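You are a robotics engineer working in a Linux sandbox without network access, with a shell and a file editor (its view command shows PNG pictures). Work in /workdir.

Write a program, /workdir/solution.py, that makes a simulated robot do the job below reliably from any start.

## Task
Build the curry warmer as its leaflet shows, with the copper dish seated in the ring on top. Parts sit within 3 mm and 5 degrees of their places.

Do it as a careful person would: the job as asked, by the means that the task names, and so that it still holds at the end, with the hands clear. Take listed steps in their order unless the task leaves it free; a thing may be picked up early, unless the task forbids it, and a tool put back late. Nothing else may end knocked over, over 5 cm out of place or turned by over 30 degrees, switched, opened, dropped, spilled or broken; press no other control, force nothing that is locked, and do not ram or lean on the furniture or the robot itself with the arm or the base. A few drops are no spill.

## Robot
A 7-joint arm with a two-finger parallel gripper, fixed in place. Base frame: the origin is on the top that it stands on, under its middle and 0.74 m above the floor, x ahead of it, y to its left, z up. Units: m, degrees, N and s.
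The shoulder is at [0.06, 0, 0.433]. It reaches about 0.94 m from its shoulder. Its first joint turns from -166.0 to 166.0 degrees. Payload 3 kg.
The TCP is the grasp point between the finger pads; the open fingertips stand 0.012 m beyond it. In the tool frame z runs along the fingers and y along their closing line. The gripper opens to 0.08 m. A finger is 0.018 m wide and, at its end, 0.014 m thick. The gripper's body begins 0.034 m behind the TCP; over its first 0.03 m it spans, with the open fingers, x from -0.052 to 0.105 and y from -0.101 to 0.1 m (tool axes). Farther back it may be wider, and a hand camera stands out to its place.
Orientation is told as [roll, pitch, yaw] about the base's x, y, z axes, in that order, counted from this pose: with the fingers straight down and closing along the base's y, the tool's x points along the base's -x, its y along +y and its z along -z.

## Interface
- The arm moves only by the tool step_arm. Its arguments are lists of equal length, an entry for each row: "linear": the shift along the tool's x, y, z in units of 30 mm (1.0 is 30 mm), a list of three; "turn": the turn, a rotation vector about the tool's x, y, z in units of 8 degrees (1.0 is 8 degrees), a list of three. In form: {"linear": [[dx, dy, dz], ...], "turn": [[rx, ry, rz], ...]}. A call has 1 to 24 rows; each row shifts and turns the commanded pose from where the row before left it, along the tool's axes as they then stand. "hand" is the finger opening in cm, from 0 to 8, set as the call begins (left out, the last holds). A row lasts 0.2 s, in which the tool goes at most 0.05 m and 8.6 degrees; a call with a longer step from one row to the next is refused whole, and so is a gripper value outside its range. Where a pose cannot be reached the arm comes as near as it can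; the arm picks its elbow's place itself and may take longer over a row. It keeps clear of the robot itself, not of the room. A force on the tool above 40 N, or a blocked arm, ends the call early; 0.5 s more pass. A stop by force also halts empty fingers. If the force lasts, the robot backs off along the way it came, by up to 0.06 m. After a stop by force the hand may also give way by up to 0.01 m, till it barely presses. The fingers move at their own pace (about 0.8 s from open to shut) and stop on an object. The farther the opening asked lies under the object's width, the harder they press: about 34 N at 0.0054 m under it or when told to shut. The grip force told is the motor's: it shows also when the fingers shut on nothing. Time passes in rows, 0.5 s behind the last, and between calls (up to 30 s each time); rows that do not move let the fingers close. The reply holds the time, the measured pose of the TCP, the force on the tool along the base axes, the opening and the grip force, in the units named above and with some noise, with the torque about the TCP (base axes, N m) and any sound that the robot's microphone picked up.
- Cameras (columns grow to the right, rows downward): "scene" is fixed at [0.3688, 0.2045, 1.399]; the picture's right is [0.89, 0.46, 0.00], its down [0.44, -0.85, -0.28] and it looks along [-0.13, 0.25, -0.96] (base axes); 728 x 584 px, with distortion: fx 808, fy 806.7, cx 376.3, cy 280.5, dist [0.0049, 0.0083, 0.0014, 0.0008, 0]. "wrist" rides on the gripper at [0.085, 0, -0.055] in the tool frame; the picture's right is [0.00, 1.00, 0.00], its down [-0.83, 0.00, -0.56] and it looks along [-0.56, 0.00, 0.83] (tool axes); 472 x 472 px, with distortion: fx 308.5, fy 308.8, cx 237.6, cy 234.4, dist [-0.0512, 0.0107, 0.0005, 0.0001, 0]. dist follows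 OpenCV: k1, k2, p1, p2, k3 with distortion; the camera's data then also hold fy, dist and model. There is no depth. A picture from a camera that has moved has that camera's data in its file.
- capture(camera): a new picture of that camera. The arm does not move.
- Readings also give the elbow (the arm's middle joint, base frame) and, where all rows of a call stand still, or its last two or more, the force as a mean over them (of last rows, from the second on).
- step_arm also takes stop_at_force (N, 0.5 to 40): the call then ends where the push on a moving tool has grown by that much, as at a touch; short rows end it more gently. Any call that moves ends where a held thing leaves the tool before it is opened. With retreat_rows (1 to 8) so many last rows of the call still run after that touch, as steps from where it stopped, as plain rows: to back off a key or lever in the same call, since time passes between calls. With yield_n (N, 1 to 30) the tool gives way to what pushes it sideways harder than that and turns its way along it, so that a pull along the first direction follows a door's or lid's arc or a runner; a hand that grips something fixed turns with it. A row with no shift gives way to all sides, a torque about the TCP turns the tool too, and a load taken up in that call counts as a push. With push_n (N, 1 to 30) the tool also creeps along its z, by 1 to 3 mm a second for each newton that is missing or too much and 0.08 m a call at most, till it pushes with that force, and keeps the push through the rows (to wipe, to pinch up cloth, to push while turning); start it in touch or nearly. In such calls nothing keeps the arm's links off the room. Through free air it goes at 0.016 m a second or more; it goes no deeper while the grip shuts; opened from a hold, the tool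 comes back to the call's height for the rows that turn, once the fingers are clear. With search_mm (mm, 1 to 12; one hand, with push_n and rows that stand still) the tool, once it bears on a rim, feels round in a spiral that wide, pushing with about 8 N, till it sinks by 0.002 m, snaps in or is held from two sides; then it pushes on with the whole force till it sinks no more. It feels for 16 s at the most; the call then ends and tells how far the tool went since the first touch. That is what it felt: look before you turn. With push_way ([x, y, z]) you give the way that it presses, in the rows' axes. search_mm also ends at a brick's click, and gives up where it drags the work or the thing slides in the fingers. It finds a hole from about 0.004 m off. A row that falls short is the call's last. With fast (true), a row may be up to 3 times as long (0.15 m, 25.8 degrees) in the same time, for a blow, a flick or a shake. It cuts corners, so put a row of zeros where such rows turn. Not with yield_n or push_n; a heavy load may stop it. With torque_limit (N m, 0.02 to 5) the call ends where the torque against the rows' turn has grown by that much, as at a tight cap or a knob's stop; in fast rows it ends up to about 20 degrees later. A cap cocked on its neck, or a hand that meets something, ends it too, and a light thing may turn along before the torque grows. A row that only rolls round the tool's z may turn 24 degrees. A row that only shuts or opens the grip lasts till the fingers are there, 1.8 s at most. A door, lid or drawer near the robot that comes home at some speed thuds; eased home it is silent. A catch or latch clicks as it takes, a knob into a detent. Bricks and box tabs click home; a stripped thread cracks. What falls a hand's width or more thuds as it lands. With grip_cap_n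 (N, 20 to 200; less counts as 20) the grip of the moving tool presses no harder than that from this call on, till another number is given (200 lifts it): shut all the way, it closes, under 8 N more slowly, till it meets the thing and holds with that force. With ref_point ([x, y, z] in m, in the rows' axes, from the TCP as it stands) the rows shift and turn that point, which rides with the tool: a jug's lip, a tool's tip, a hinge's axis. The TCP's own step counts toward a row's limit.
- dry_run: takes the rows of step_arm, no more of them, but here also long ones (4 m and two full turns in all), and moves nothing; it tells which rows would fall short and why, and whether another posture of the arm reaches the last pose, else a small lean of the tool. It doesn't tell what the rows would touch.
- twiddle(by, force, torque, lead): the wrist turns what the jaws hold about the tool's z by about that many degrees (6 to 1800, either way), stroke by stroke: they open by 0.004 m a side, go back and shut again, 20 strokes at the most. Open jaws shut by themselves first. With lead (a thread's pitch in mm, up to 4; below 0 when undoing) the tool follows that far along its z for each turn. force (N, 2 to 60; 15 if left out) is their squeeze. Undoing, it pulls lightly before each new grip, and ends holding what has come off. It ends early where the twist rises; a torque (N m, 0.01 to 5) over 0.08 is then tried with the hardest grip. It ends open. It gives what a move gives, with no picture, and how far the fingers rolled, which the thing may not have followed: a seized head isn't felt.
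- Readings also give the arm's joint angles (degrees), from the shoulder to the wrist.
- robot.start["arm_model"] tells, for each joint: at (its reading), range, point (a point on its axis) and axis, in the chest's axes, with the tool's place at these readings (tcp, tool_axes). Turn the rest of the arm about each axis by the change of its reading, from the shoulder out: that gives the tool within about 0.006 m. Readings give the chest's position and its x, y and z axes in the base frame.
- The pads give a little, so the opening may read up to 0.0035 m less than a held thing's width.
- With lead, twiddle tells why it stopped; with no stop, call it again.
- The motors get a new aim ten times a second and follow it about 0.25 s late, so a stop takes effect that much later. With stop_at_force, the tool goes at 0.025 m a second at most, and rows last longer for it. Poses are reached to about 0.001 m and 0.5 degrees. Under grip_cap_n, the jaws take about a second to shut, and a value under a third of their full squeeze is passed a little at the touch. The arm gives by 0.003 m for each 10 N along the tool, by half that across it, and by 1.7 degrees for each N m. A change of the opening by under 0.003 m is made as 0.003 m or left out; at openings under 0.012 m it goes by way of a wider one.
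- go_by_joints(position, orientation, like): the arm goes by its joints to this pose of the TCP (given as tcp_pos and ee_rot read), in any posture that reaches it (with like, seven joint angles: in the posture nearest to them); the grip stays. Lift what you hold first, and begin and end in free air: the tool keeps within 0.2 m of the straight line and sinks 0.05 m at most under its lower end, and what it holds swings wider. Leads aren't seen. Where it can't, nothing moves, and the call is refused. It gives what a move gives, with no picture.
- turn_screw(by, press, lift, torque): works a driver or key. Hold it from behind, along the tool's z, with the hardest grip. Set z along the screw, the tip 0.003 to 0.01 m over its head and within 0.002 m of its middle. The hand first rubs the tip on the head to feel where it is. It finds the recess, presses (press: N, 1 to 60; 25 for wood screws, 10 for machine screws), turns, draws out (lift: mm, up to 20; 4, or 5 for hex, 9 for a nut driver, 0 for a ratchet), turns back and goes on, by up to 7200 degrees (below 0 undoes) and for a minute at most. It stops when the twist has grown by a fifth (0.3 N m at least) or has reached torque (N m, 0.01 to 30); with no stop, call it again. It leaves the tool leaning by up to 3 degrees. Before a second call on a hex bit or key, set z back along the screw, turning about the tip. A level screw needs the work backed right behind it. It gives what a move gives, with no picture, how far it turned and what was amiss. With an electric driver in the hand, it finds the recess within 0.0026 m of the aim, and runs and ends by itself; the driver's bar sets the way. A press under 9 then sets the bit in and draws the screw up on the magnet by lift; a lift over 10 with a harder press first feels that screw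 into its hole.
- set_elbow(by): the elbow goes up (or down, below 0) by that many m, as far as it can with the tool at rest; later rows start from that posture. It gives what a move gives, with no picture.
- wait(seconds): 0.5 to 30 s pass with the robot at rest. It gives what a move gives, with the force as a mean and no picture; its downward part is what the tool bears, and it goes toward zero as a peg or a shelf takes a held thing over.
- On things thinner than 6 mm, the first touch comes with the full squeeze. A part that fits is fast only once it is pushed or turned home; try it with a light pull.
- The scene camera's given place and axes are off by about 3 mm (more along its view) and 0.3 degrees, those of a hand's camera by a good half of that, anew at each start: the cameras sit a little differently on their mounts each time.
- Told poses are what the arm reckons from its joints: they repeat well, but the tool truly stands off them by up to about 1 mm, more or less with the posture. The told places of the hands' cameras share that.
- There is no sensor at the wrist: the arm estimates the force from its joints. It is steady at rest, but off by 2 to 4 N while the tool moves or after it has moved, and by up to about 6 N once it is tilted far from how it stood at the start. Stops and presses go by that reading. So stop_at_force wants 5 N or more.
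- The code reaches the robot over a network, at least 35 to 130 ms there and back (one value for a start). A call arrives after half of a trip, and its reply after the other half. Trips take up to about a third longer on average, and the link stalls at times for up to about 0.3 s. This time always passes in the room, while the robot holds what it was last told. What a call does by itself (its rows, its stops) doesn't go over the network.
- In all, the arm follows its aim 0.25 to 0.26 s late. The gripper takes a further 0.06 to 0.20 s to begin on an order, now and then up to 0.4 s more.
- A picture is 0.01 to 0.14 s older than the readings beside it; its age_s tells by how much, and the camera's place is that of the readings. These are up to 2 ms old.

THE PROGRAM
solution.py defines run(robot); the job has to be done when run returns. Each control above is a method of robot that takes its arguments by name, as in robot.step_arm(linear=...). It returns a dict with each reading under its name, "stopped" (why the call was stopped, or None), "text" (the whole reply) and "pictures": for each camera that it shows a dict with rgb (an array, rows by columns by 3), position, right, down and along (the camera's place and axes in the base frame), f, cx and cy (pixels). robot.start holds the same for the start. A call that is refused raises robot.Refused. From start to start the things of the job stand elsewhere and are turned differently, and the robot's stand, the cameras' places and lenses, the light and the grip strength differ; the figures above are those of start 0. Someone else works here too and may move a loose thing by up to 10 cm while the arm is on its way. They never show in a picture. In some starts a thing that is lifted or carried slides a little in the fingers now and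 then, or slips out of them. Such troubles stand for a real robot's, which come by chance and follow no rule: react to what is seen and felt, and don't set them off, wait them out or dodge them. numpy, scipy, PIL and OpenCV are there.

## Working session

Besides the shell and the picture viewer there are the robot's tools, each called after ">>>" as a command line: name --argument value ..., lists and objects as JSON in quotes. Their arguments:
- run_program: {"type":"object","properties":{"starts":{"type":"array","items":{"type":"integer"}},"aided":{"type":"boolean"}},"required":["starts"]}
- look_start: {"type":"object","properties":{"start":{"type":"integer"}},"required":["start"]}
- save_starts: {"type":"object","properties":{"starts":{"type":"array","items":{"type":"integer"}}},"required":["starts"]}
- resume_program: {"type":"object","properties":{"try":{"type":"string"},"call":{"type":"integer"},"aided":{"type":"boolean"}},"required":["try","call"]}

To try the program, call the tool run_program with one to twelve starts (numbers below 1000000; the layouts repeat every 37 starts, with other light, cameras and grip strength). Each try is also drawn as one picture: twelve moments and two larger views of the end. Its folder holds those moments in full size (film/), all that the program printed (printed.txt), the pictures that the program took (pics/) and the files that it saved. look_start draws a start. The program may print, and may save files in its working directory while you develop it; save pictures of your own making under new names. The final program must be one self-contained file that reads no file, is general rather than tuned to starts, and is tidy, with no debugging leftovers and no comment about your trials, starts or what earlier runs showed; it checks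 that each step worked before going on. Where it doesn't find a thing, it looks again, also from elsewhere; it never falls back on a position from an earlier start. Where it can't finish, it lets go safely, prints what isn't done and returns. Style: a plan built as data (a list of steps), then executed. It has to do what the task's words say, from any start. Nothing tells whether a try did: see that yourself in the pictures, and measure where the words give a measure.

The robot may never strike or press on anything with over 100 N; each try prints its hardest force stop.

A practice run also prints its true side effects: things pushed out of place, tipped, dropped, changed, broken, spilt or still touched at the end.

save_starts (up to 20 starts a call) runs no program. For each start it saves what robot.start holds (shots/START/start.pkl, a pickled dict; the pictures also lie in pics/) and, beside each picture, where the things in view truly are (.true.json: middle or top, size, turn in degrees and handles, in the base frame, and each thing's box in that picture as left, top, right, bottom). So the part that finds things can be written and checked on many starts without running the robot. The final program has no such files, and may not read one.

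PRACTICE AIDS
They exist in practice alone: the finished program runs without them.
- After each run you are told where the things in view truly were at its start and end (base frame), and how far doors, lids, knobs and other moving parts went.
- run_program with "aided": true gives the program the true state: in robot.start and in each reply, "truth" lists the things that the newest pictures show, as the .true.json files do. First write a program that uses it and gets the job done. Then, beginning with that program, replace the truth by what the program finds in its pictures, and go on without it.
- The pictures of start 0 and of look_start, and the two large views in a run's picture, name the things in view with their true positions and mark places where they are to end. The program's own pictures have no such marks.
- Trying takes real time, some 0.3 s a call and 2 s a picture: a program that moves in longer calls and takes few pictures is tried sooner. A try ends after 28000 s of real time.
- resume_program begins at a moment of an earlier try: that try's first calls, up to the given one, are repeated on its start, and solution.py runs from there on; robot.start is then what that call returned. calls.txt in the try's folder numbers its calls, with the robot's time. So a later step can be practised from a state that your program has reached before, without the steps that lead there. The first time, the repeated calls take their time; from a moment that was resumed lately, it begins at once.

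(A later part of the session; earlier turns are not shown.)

View /tmp/a.png

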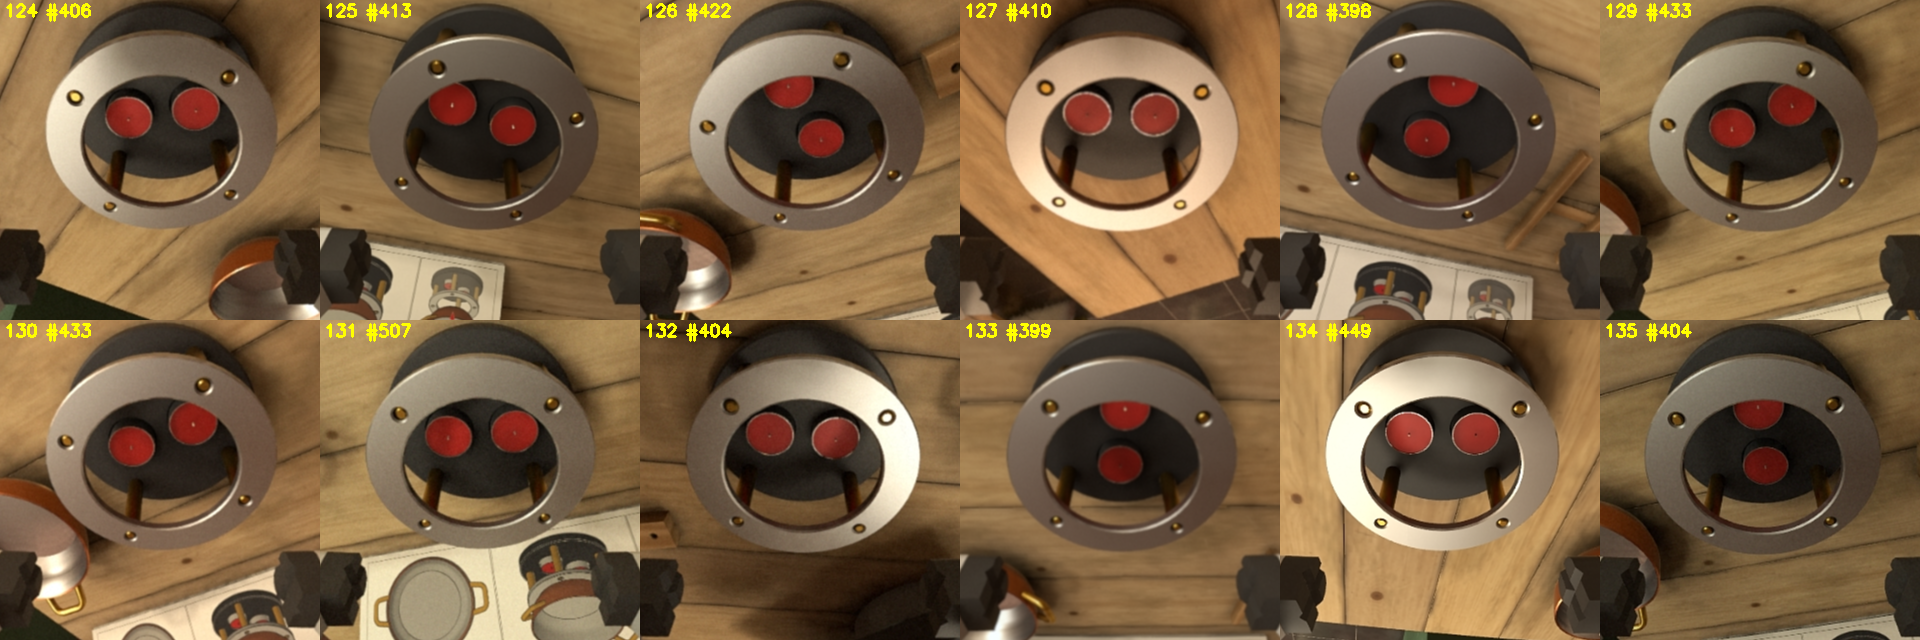

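```bash
cd /workdir && sed -n 1,520p solution.py
```

```text
"""Builds the curry warmer: tealights, posts, top ring and copper dish, in the leaflet's order.

Poses are 4 x 4 matrices in the robot's base frame; lengths are in m and angles in degrees.
"""
from contextlib import suppress
from dataclasses import dataclass
from itertools import chain, combinations, cycle, islice, product
from operator import itemgetter

import cv2
import numpy as np
from numpy.linalg import inv, norm
from scipy import ndimage
from scipy.spatial.transform import Rotation


# ---------------------------------------------------------------- poses

def pose(at=(0, 0, 0), yaw=0, pitch=0, roll=0):
    matrix = np.eye(4)
    matrix[:3, :3] = Rotation.from_euler("xyz", [roll, pitch, yaw], degrees=True).as_matrix()
    matrix[:3, 3] = at
    return matrix


FINGERS_DOWN = np.diag([-1.0, 1.0, -1.0, 1.0])
UP = np.array([0.0, 0.0, 1.0])
SHOULDER = np.array([0.06, 0.0])
MAST = np.array([-0.155, 0.175])  # stands on a corner of the robot's plate


def tool_pose(at, yaw, pitch=0, roll=0):
    return pose(at, yaw, pitch, roll) @ FINGERS_DOWN


def placed(frame, points):
    """Points given in a frame (or in each of several frames), in the base frame."""
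    return np.asarray(points) @ np.swapaxes(frame[..., :3, :3], -1, -2) + frame[..., None, :3, 3]


def shifted(frame, by):
    frame = np.array(frame)
    frame[..., :3, 3] += by
    return frame


def raised(frame, by):
    return shifted(frame, np.multiply.outer(by, UP))


def wrapped(angle, period=360):
    return (angle + period / 2) % period - period / 2


def yaw_of(frame):
    return np.degrees(np.arctan2(-frame[..., 0, 1], frame[..., 1, 1]))


def tilt_of(frame):
    return np.degrees(np.arccos(np.clip(frame[2, 2], -1, 1)))


def turn_between(a, b):
    """Rotation vector, in a's axes, that turns frame a into frame b."""
    return Rotation.from_matrix(a[:3, :3].T @ b[:3, :3]).as_rotvec(degrees=True)


def apart(a, b):
    return norm(a[:3, 3] - b[:3, 3])


def aside(a, b):
    return norm(a[:2, 3] - b[:2, 3])


def blend(a, b, share):
    frame = shifted(a, share * (b[:3, 3] - a[:3, 3]))
    frame[:3, :3] = a[:3, :3] @ Rotation.from_rotvec(share * turn_between(a, b), degrees=True).as_matrix()
    return frame


def ramp(value, zero, one):
    return np.clip((value - zero) / (one - zero), 0, 1)


def circle(radius, z, count=48, first=0):
    angle = np.radians(first + np.arange(count) * 360 / count)
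    return np.column_stack([radius * np.cos(angle), radius * np.sin(angle), np.full(count, z)])


# ---------------------------------------------------------------- the parts and the plan

BASE_R, BASE_H, BEVEL = 0.080, 0.018, 0.003
HOLE_CIRCLE, HOLE_R = 0.064, 0.0042
RECESS_X, RECESS_R, RECESS_FLOOR = 0.027, 0.0205, 0.013
TEALIGHT_R, TEALIGHT_H, WAX_R = 0.019, 0.016, 0.0182
POST_R, POST_HALF, PEG_R, PEG_END = 0.007, 0.029, 0.0035, 0.0365
RING_R, RING_BORE, RING_H, REST_H = 0.076, 0.052, 0.008, 0.014
DISH_R, DISH_H, DISH_FOOT = 0.078, 0.052, 0.006
CHAMFER = 0.0011
RAIL = 0.0325, 0.0425
HOLDER_H, HOLDER_PITCH = 0.018, 0.044
LEAFLET_L, LEAFLET_SLOPE = 0.297, 62
RING_SEAT = BASE_H + 2 * POST_HALF
HOLES = circle(HOLE_CIRCLE, 0, 4, 45)
HOLDER_PLACES = [(HOLDER_PITCH * (i - 1.5), 0, HOLDER_H + POST_HALF) for i in range(4)]


@dataclass(frozen=True)
class Kind:
    """How one sort of part is handled."""
    width: float    # between the fingers when it is held
    spare: float    # by how much they stand wider on the way to it and from it
    squeeze: float  # N at most
    symmetry: int   # turn about its axis after which it fits its seat again
    entry: float    # how deep it goes into its seat
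    gap: float      # how far over its seat it is let go; below 0 it is pressed on
    push: float     # N at which setting it down ends
    play: tuple     # how it may shift and turn in the fingers, in the tool's axes


KINDS = {
    "tealight": Kind(0.0370, 0.015, 20, 10, 0.0050, 0.0012, 7, (0.001, 0.002, 0.003, 1, 2, 0)),
    "post": Kind(0.0138, 0.014, 200, 10, 0.0075, 0.0010, 12, (0.002, 0.002, 0.003, 1, 1, 1)),
    "ring": Kind(0.0245, 0.016, 200, 90, 0.0075, 0.0, 11, (0.003, 0.003, 0.004, 4, 3, 3)),
    "dish": Kind(0.0030, 0.023, 200, 180, 0.0060, -0.0005, 10, (0.001, 0.001, 0.004, 4, 3, 4)),
    "holder": Kind(0.0395, 0.020, 20, 180, 0, 0, 15, ()),
}


@dataclass(frozen=True)
class Step:
    """One part to be set into its seat, which is given in the frame of the warmer's base."""
    name: str
    kind: str
    seat: tuple
    review: bool = False  # whether the parts before it are looked over first, as it shuts them in


def make_plan(base):
    """The leaflet's steps. The posts go round from the far hole, which leaves the hand most room."""
    def outward(places):
        return sorted(places, key=lambda place: norm(placed(base.pose, [place])[0, :2] - SHOULDER))

    recesses = outward([(x, 0, RECESS_FLOOR) for x in (RECESS_X, -RECESS_X)])
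    near, near_side, far_side, far = outward([(x, y, BASE_H + POST_HALF) for x, y, _ in HOLES])
    return [*[Step(f"tealight {i}", "tealight", seat) for i, seat in enumerate(recesses, 1)],
            *[Step(f"post {i}", "post", seat) for i, seat in enumerate([far, far_side, near, near_side], 1)],
            Step("top ring", "ring", (0, 0, RING_SEAT), review=True),
            Step("copper dish", "dish", (0, 0, RING_SEAT + RING_H - DISH_FOOT))]


@dataclass(eq=False)
class Thing:
    """A post's frame lies in its middle, a leaflet's on its front edge, all others under the middle."""
    kind: str
    pose: np.ndarray


def of_kind(things, *kinds):
    return [thing for thing in things if thing.kind in kinds]


def other_than(things, *left_out):
    return [thing for thing in things if thing not in left_out]


class Trouble(Exception):
    """Something did not go as planned; the step is to be begun anew."""


class NoWay(Trouble):
    """The arm cannot go where it was meant to, and has stayed in free air."""


class NoGrasp(NoWay):
    """The hand cannot take a part in a way that lets it go where it should."""


# ---------------------------------------------------------------- room for the hand

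def box(low, high, frame=None):
    """Signed distance to a box, as a function of points."""
    middle, half = np.add(high, low) / 2, np.subtract(high, low) / 2

    def distance(points):
        if frame is not None:
            points = (points - frame[:3, 3]) @ frame[:3, :3]
        beyond = np.abs(points - middle) - half
        return norm(np.maximum(beyond, 0), axis=-1) + np.minimum(beyond.max(axis=-1), 0)
    return distance


def tube(outer, bottom, top, inner=-1.0, at=(0, 0), bevel=0.0):
    """Signed distance to an upright cylinder or tube, as a function of points."""
    def distance(points):
        radius = np.hypot(points[..., 0] - at[0], points[..., 1] - at[1])
        side = np.maximum(radius - outer, inner - radius)
        ends = np.maximum(points[..., 2] - top, bottom - points[..., 2])
        plain = np.hypot(np.maximum(side, 0), np.maximum(ends, 0)) + np.minimum(np.maximum(side, ends), 0)
        return np.maximum(plain, 0.7 * (radius - outer + points[..., 2] - top + bevel))
    return distance


def lattice(low, high, pitch):
    axes = [np.linspace(a, b, int(np.ceil(abs(b - a) / pitch)) + 1) for a, b in zip(low, high)]
    return np.array(list(product(*axes)))


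ROBOT_PLATE = (-0.196, -0.136, 0.068), (0.156, 0.216, 0.101)
LEAFLET_FACE = pose(roll=LEAFLET_SLOPE)
SOLIDS = {
    "base": [tube(BASE_R, 0, BASE_H, bevel=BEVEL)],
    "tealight": [tube(TEALIGHT_R, 0, TEALIGHT_H)],
    "post": [tube(POST_R, -POST_HALF, POST_HALF), tube(PEG_R - CHAMFER, -PEG_END, PEG_END)],
    "ring": [tube(RING_R, 0, RING_H - CHAMFER, RING_BORE)],
    "dish": [tube(DISH_R, 0, DISH_H, 0.0756), tube(DISH_R, 0, 0.009),
             *[box((0, -0.0245, 0.0035), (0.031, 0.0245, 0.0035), pose(yaw=yaw) @ pose((0.075, 0, 0.0456), 0, -26))
               for yaw in (0, 180)]],
    "row": [tube(radius, z - half, z + half, at=(x, y)) for x, y, z in HOLDER_PLACES
            for radius, half in [(POST_R, POST_HALF), (PEG_R - CHAMFER, PEG_END)]],
    "holder": [box((-0.085, -0.02, 0), (0.085, 0.02, HOLDER_H))],
    "rest": [box((RAIL[0], -0.075, 0), (RAIL[1], 0.075, REST_H)), box((-RAIL[1], -0.075, 0), (-RAIL[0], 0.075, REST_H)),
             box((-0.04, -0.006, 0), (0.04, 0.006, REST_H))],
    # With the wall behind it, and the strips along that wall where other leaflets may stand.
    "leaflet": [box((-2, 0.19, 0), (2, 1, 2)), *[box((left, 0, -1), (right, LEAFLET_L, 0.005), LEAFLET_FACE)
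                                                 for left, right in [(-2, -0.36), (-0.23, 0.23), (0.36, 2)]]],
    "finger": [box((-0.0095, 0.0015, -0.009), (0.0095, 0.015, 0.012)),
               box((-0.011, 0.003, -0.06), (0.011, 0.02, 0), pose(roll=22))],
    "robot": [box(*ROBOT_PLATE), tube(0.1, 0, 0.5, at=SHOULDER), tube(0.05, 0.1, 2, at=MAST)],
}
CLOUDS = {
    "base": np.vstack([circle(BASE_R, 0, 24), circle(BASE_R, BASE_H, 24)]),
    "tealight": np.vstack([circle(TEALIGHT_R, 0, 10), circle(TEALIGHT_R, TEALIGHT_H, 10)]),
    "post": np.vstack([circle(POST_R, z, 6) for z in np.linspace(-PEG_END, PEG_END, 5)]),
    "ring": np.vstack([circle(RING_R, 0, 32), circle(RING_R, RING_H, 16),
                       circle(RING_BORE, 0, 24), circle(0.025, 0, 8)]),
    "dish": np.vstack([circle(0.025, 0, 8), circle(0.055, 0, 24), circle(DISH_R, 0.03, 32), circle(DISH_R, DISH_H, 16),
                       lattice((-0.106, -0.026, 0.065), (0.106, 0.026, 0.065), 1)]),
    "row": np.array(HOLDER_PLACES),
    "holder": lattice((-0.085, -0.02, 0), (0.085, 0.02, HOLDER_H), 0.04),
    "leaflet": placed(LEAFLET_FACE, lattice((-0.225, -0.005, 0), (0.225, LEAFLET_L + 0.01, 0), 0.04)),
    "finger": np.vstack([lattice((-0.009, 0, -0.009), (0.009, 0.014, 0.011), 1),
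                         lattice((-0.012, 0.012, -0.04), (0.012, 0.04, -0.04), 1)]),
    "robot": lattice(*ROBOT_PLATE, 0.04),
}
HAND_BLOCKS = [((-0.016, -0.102, -0.06), (0.016, 0.102, -0.036), 0.024),
               ((-0.024, -0.104, -0.105), (0.024, 0.104, -0.06), 0.048),
               ((-0.052, -0.016, -0.085), (-0.03, 0.016, -0.046), 0.022),
               ((0.076, -0.017, -0.07), (0.11, 0.017, -0.047), 0.024),
               ((0.045, 0, -0.082), (0.06, 0, -0.075), 0.02)]
HAND_BODY = np.vstack([*[lattice(*block) for block in HAND_BLOCKS], circle(0.085, -0.125, 12)])


def finger_points(opening):
    """Points of both fingers at an opening, or at each of several."""
    one = np.vstack([lattice((-0.009, 0, -0.009), (0.009, 0.014, 0.012), 0.011),
                     lattice((-0.01, 0.01, -0.024), (0.01, 0.026, -0.024), 0.02)])
    one = one + np.multiply.outer(opening, [(0, 0.5, 0)])
    return np.concatenate([one, one * (1, -1, 1)], axis=-2)


def distance_to(things, points):
    """For each point, the distance to the nearest of the things."""
    nearest = np.ones(points.shape[:-1])
    for thing in things:
        local = (points - thing.pose[:3, 3]) @ thing.pose[:3, :3]
        for solid in SOLIDS[thing.kind]:
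            nearest = np.minimum(nearest, solid(local))
    return nearest


def tip_room(things, tools):
    """Room between the hand's body and the ends of the posts, which are thin enough to pass between its points."""
    tips = [placed(post.pose, [POST_HALF * UP, -POST_HALF * UP]) for post in of_kind(things, "post")]
    local = placed(inv(tools), np.reshape(tips, (-1, 3)))
    return np.min([box(low, high)(local) for low, high, _ in HAND_BLOCKS], axis=(0, -1), initial=1) - POST_R


def hand_room(things, tools, opening, support=None):
    """Room round the hand at each tool pose. The fingers need less of it, and may come close to `support`."""
    body, fingers = placed(tools, HAND_BODY), placed(tools, finger_points(opening))
    body_room = np.minimum(distance_to(things, body), body[..., 2]).min(axis=-1)
    body_room = np.minimum(body_room, tip_room(things, tools)) - 0.003
    finger_room = distance_to(other_than(things, support), fingers).min(axis=-1)
    return np.where(fingers[..., 2].min(axis=-1) > 0, np.minimum(body_room, 2.5 * finger_room), -0.01)


def bearing(frame):
    """The direction in which a frame lies, seen from the shoulder."""
    return np.degrees(np.arctan2(frame[..., 1, 3] - SHOULDER[1], frame[..., 0, 3] - SHOULDER[0]))


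class Kinematics:
    """The arm's chain, for many postures at once."""

    def __init__(self, start):
        model, chest = start["arm_model"], np.array(start["chest position"])
        self.zero = np.array(model["at"])
        self.low, self.high = np.array(model["range"]).T + [[3], [-3]]
        self.points = np.array(model["point"]) + chest
        self.axes = np.array(model["axis"]) / norm(model["axis"], axis=1, keepdims=True)
        self.tool = pose(np.array(model["tcp"]) + chest)
        self.tool[:3, :3] = Rotation.from_matrix(np.array(model["tool_axes"]).T).as_matrix()

    def forward(self, joints):
        """Tool poses, and a point on each joint's axis with that axis."""
        frame = np.tile(np.eye(4), (len(joints), 1, 1))
        points, axes = [], []
        for point, axis, angle in zip(self.points, self.axes, (joints - self.zero).T):
            points.append(frame[:, :3, :3] @ point + frame[:, :3, 3])
            axes.append(frame[:, :3, :3] @ axis)
            frame[:, :3, :3] = frame[:, :3, :3] @ Rotation.from_rotvec(np.outer(angle, axis), degrees=True).as_matrix()
            frame[:, :3, 3] = points[-1] - frame[:, :3, :3] @ point
        return frame @ self.tool, np.stack(points, 1), np.stack(axes, 1)

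    def solve(self, tools, joints):
        """Postures near the given ones that reach the tool poses, and whether they do."""
        free = np.ones(joints.shape)
        for _ in range(30):
            now, points, axes = self.forward(joints)
            turn = Rotation.from_matrix(tools[:, :3, :3] @ np.swapaxes(now[:, :3, :3], 1, 2)).as_rotvec()
            error = np.hstack([tools[:, :3, 3] - now[:, :3, 3], 0.3 * turn])
            if np.abs(error).max() < 1e-5:
                break
            slopes = np.concatenate([np.cross(axes, now[:, None, :3, 3] - points), 0.3 * axes], axis=2)
            eased = slopes * free[..., None]
            normal = np.swapaxes(slopes, 1, 2) @ eased + 1e-4 * np.eye(6)
            change = np.degrees(eased @ np.linalg.solve(normal, error[..., None]))[..., 0]
            change /= np.maximum(1, np.abs(change).max(axis=1, keepdims=True) / 20)
            joints = np.clip(joints + change, self.low, self.high)
            free = np.where((joints <= self.low) | (joints >= self.high), 0.02, 1.0)
        return joints, norm(error, axis=1) < 3e-4

    def strain(self, joints):
        """How awkward postures are: joints near their ends, the elbow or the wrist turned far out."""
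        slack = np.minimum(joints - self.low, self.high - joints) / (20, 15, 20, 10, 20, 15, 25)
        stretched = np.clip((65 - joints[:, 3]) / 30, 0, None)
        return (np.sum(np.clip(1 - slack, 0, 1) ** 2, axis=1) + stretched ** 2
                + (joints[:, 2] / 90) ** 2 + (joints[:, 4] / 110) ** 2)

    def postures(self, tools):
        """The easiest posture for each tool pose, with its strain (infinite where there is none)."""
        toward = bearing(tools)
        roll = wrapped(toward - yaw_of(tools) + 45) - 45
        seeds = np.concatenate([np.column_stack(np.broadcast_arrays(toward + swing, 25, -swing, 125, swing, 35, roll))
                                for swing in (0, 35, -35)])
        joints, reached = self.solve(np.tile(tools, (3, 1, 1)), seeds)
        strain = np.where(reached, self.strain(joints), np.inf).reshape(3, -1)
        best = strain.argmin(axis=0), np.arange(len(tools))
        return joints.reshape(3, -1, 7)[best], strain[best]

    def link_room(self, things, joints):
        """Room round the forearm and the wrist in each posture."""
        tools, points, axes = self.forward(joints)
        wrist, elbow = points[:, 5], points[:, 3]
        arm = np.stack([wrist, wrist + 0.06 * axes[:, 5], wrist - 0.06 * axes[:, 5], (2 * wrist + elbow) / 3, elbow], 1)
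        middles = np.concatenate([arm, placed(tools, [(0, 0, -0.16), (0, 0, -0.25)])], axis=1)
        return np.minimum(distance_to(things, middles), middles[..., 2]).min(axis=1) - 0.062


# ---------------------------------------------------------------- the arm

MAX_ROWS = 24
WIDEST, SHUT = 0.08, 0.0012


class Arm:
    """Moves to poses in the base frame, each time from the pose that was last measured."""

    def __init__(self, robot):
        self.robot = robot
        self.held = None  # the part between the fingers
        self.grip = None  # the tool's pose in that part's frame
        self.read(robot.start)

    def read(self, reply):
        roll, pitch, yaw = reply["ee_rot"]
        self.pose = tool_pose(reply["tcp_pos"], yaw, pitch, roll)
        self.joints = np.array(reply["joint angles"], float)
        self.opening = reply["opening"]
        self.at_rest = False
        return reply

    def call(self, control, **arguments):
        """Runs one of the robot's controls, and checks that a held part is still between the fingers."""
        try:
            reply = self.read(getattr(self.robot, control)(**arguments))
        except self.robot.Refused as refusal:
            raise NoWay(f"the arm refused a move ({refusal})") from None
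        if self.held:
            self.held.pose = self.pose @ inv(self.grip)
            if self.opening < SHUT:
                self.held = None
                raise Trouble("the part has left the fingers")
        return reply

    def settle(self):
        if not self.at_rest:
            self.call("wait", seconds=0.5)
            self.at_rest = True

    def rows(self, waypoints, pace, turn_pace=8.0):
        """Rows of step_arm through the waypoints, at `pace` m a row."""
        linear, turn, here = [], [], self.pose
        for goal in waypoints:
            count = max(1, int(np.ceil(max(apart(here, goal) / pace, norm(turn_between(here, goal)) / turn_pace))))
            for i in range(count):
                axes = blend(here, goal, i / count)[:3, :3]
                linear.append(((goal[:3, 3] - here[:3, 3]) @ axes / count / 0.03).tolist())
                turn.append((turn_between(here, goal) / count / 8).tolist())
            here = goal
        return linear, turn

    def reaches(self, waypoints):
        """Whether a dry run, in rows as short as one call allows, gets through the waypoints."""
        for coarse in (1, 1.5, 2, 3, 10):
            linear, turn = self.rows(waypoints, 0.04 * coarse, 8 * coarse)
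            if len(linear) <= MAX_ROWS:
                with suppress(self.robot.Refused):
                    return "fall short" not in self.robot.dry_run(linear=linear, turn=turn)["text"]
        return False

    def follow(self, waypoints, pace=0.035, **options):
        """Goes through the waypoints. Returns whether a touch that was asked for ended the move."""
        self.settle()
        linear, turn = self.rows(waypoints, pace)
        for i in range(0, len(linear), MAX_ROWS):
            reply = self.call("step_arm", linear=linear[i:i + MAX_ROWS], turn=turn[i:i + MAX_ROWS], **options)
            if "as much as was asked" in (reply["stopped"] or ""):
                return True
            if reply["stopped"]:
                self.settle()
                raise Trouble(reply["stopped"])
            if "out of reach" in reply["text"]:
                raise Trouble("a pose was out of reach")
        return False

    def move(self, goal, pace=0.035):
        self.follow([goal], pace)

    def feel(self, goal, force=7, pace=0.004):
        """Creeps toward the goal. Returns whether it met something."""
        touched = self.follow([goal], pace, stop_at_force=force)
        self.settle()
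        return touched

    def swing(self, goal, joints):
        """Goes to the goal by the joints, ending in the given posture."""
        angles = Rotation.from_matrix((goal @ FINGERS_DOWN)[:3, :3]).as_euler("xyz", degrees=True)
        self.call("go_by_joints", position=goal[:3, 3].tolist(), orientation=angles.tolist(), like=joints.tolist())
        self.settle()
        if apart(self.pose, goal) > 0.01:
            raise Trouble("the arm was stopped on its way")

    def fingers(self, opening, **options):
        self.held = None
        self.call("step_arm", linear=[[0, 0, 0]], turn=[[0, 0, 0]], hand=100 * opening, **options)
        self.settle()

    def take(self, part, grasp):
        self.fingers(0, grip_cap_n=KINDS[part.kind].squeeze)
        if self.opening < 0.5 * grasp.width or abs(self.opening - grasp.width) > 0.004:
            raise Trouble(f"the fingers shut to {1000 * self.opening:.0f} mm, which is not the part's width")
        self.held, self.grip = part, grasp.grip


# ---------------------------------------------------------------- choosing poses and ways

OVER_ALL = 0.105      # higher than any loose thing
CARRY_HEIGHT = 0.042  # of a carried part's underside, where nothing tall stands
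POST_PITCHES = -45, -38, -32, -20, 0, 15, 30, 45, 58, 68, 75, 90
VIEW_PITCHES = -20, 0, 15, 34, 55, 70
ROUND_MAST = np.array([(50, -50, 75, 135, 55, 55, 70), (110, -80, 50, 135, 30, 90, 50),
                       (110, -88, 0, 145, 0, 100, 0), (60, -35, 0, 140, 0, 75, 0)], float)
CAMERA_AT, CAMERA_ALONG = np.array([0.085, 0, -0.055]), np.array([-0.563, 0, 0.826])


def ranked(cost, most):
    """Indices of the lowest finite costs, the best first."""
    return [i for i in np.argsort(cost)[:most] if np.isfinite(cost[i])]


def crowding(room):
    """Cost of having so little room."""
    return np.where(room > 0.001, 3 * np.clip(1 - room / 0.022, 0, 1) ** 2, np.inf)


def overhead(tools, least=0.045):
    """The tool poses lifted till the whole hand is over all loose things."""
    lowest = np.minimum(placed(tools, HAND_BODY)[..., 2].min(axis=-1), tools[..., 2, 3] - 0.015)
    return raised(tools, np.maximum(OVER_ALL - lowest, least))


def tip_depth(tools):
    """How far the fingertips reach below the TCP."""
    return tools[..., 2, 3] - placed(tools, finger_points(0.01))[..., 2].min(axis=-1)


def leaning(pitch):
    """Cost of a leaning hand; more where the camera comes low."""
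    return max(pitch / 60, -pitch / 22)


@dataclass(frozen=True)
class Grasp:
    """A way to take a part. Both poses are the tool's, in the part's frame."""
    aim: np.ndarray   # before the fingers shut
    grip: np.ndarray  # after it, as they may turn the part
    cost: float
    width: float
    opening: float


def grasps(part):
    """All ways to take a part: the ring by its band, the dish by its wall, all others across."""
    yaws, kind = np.arange(0, 360, 7.5), KINDS[part.kind]
    if part.kind == "post" and tilt_of(part.pose) > 20:
        return list(fallen_post_grasps(part))
    if part.kind == "post":
```

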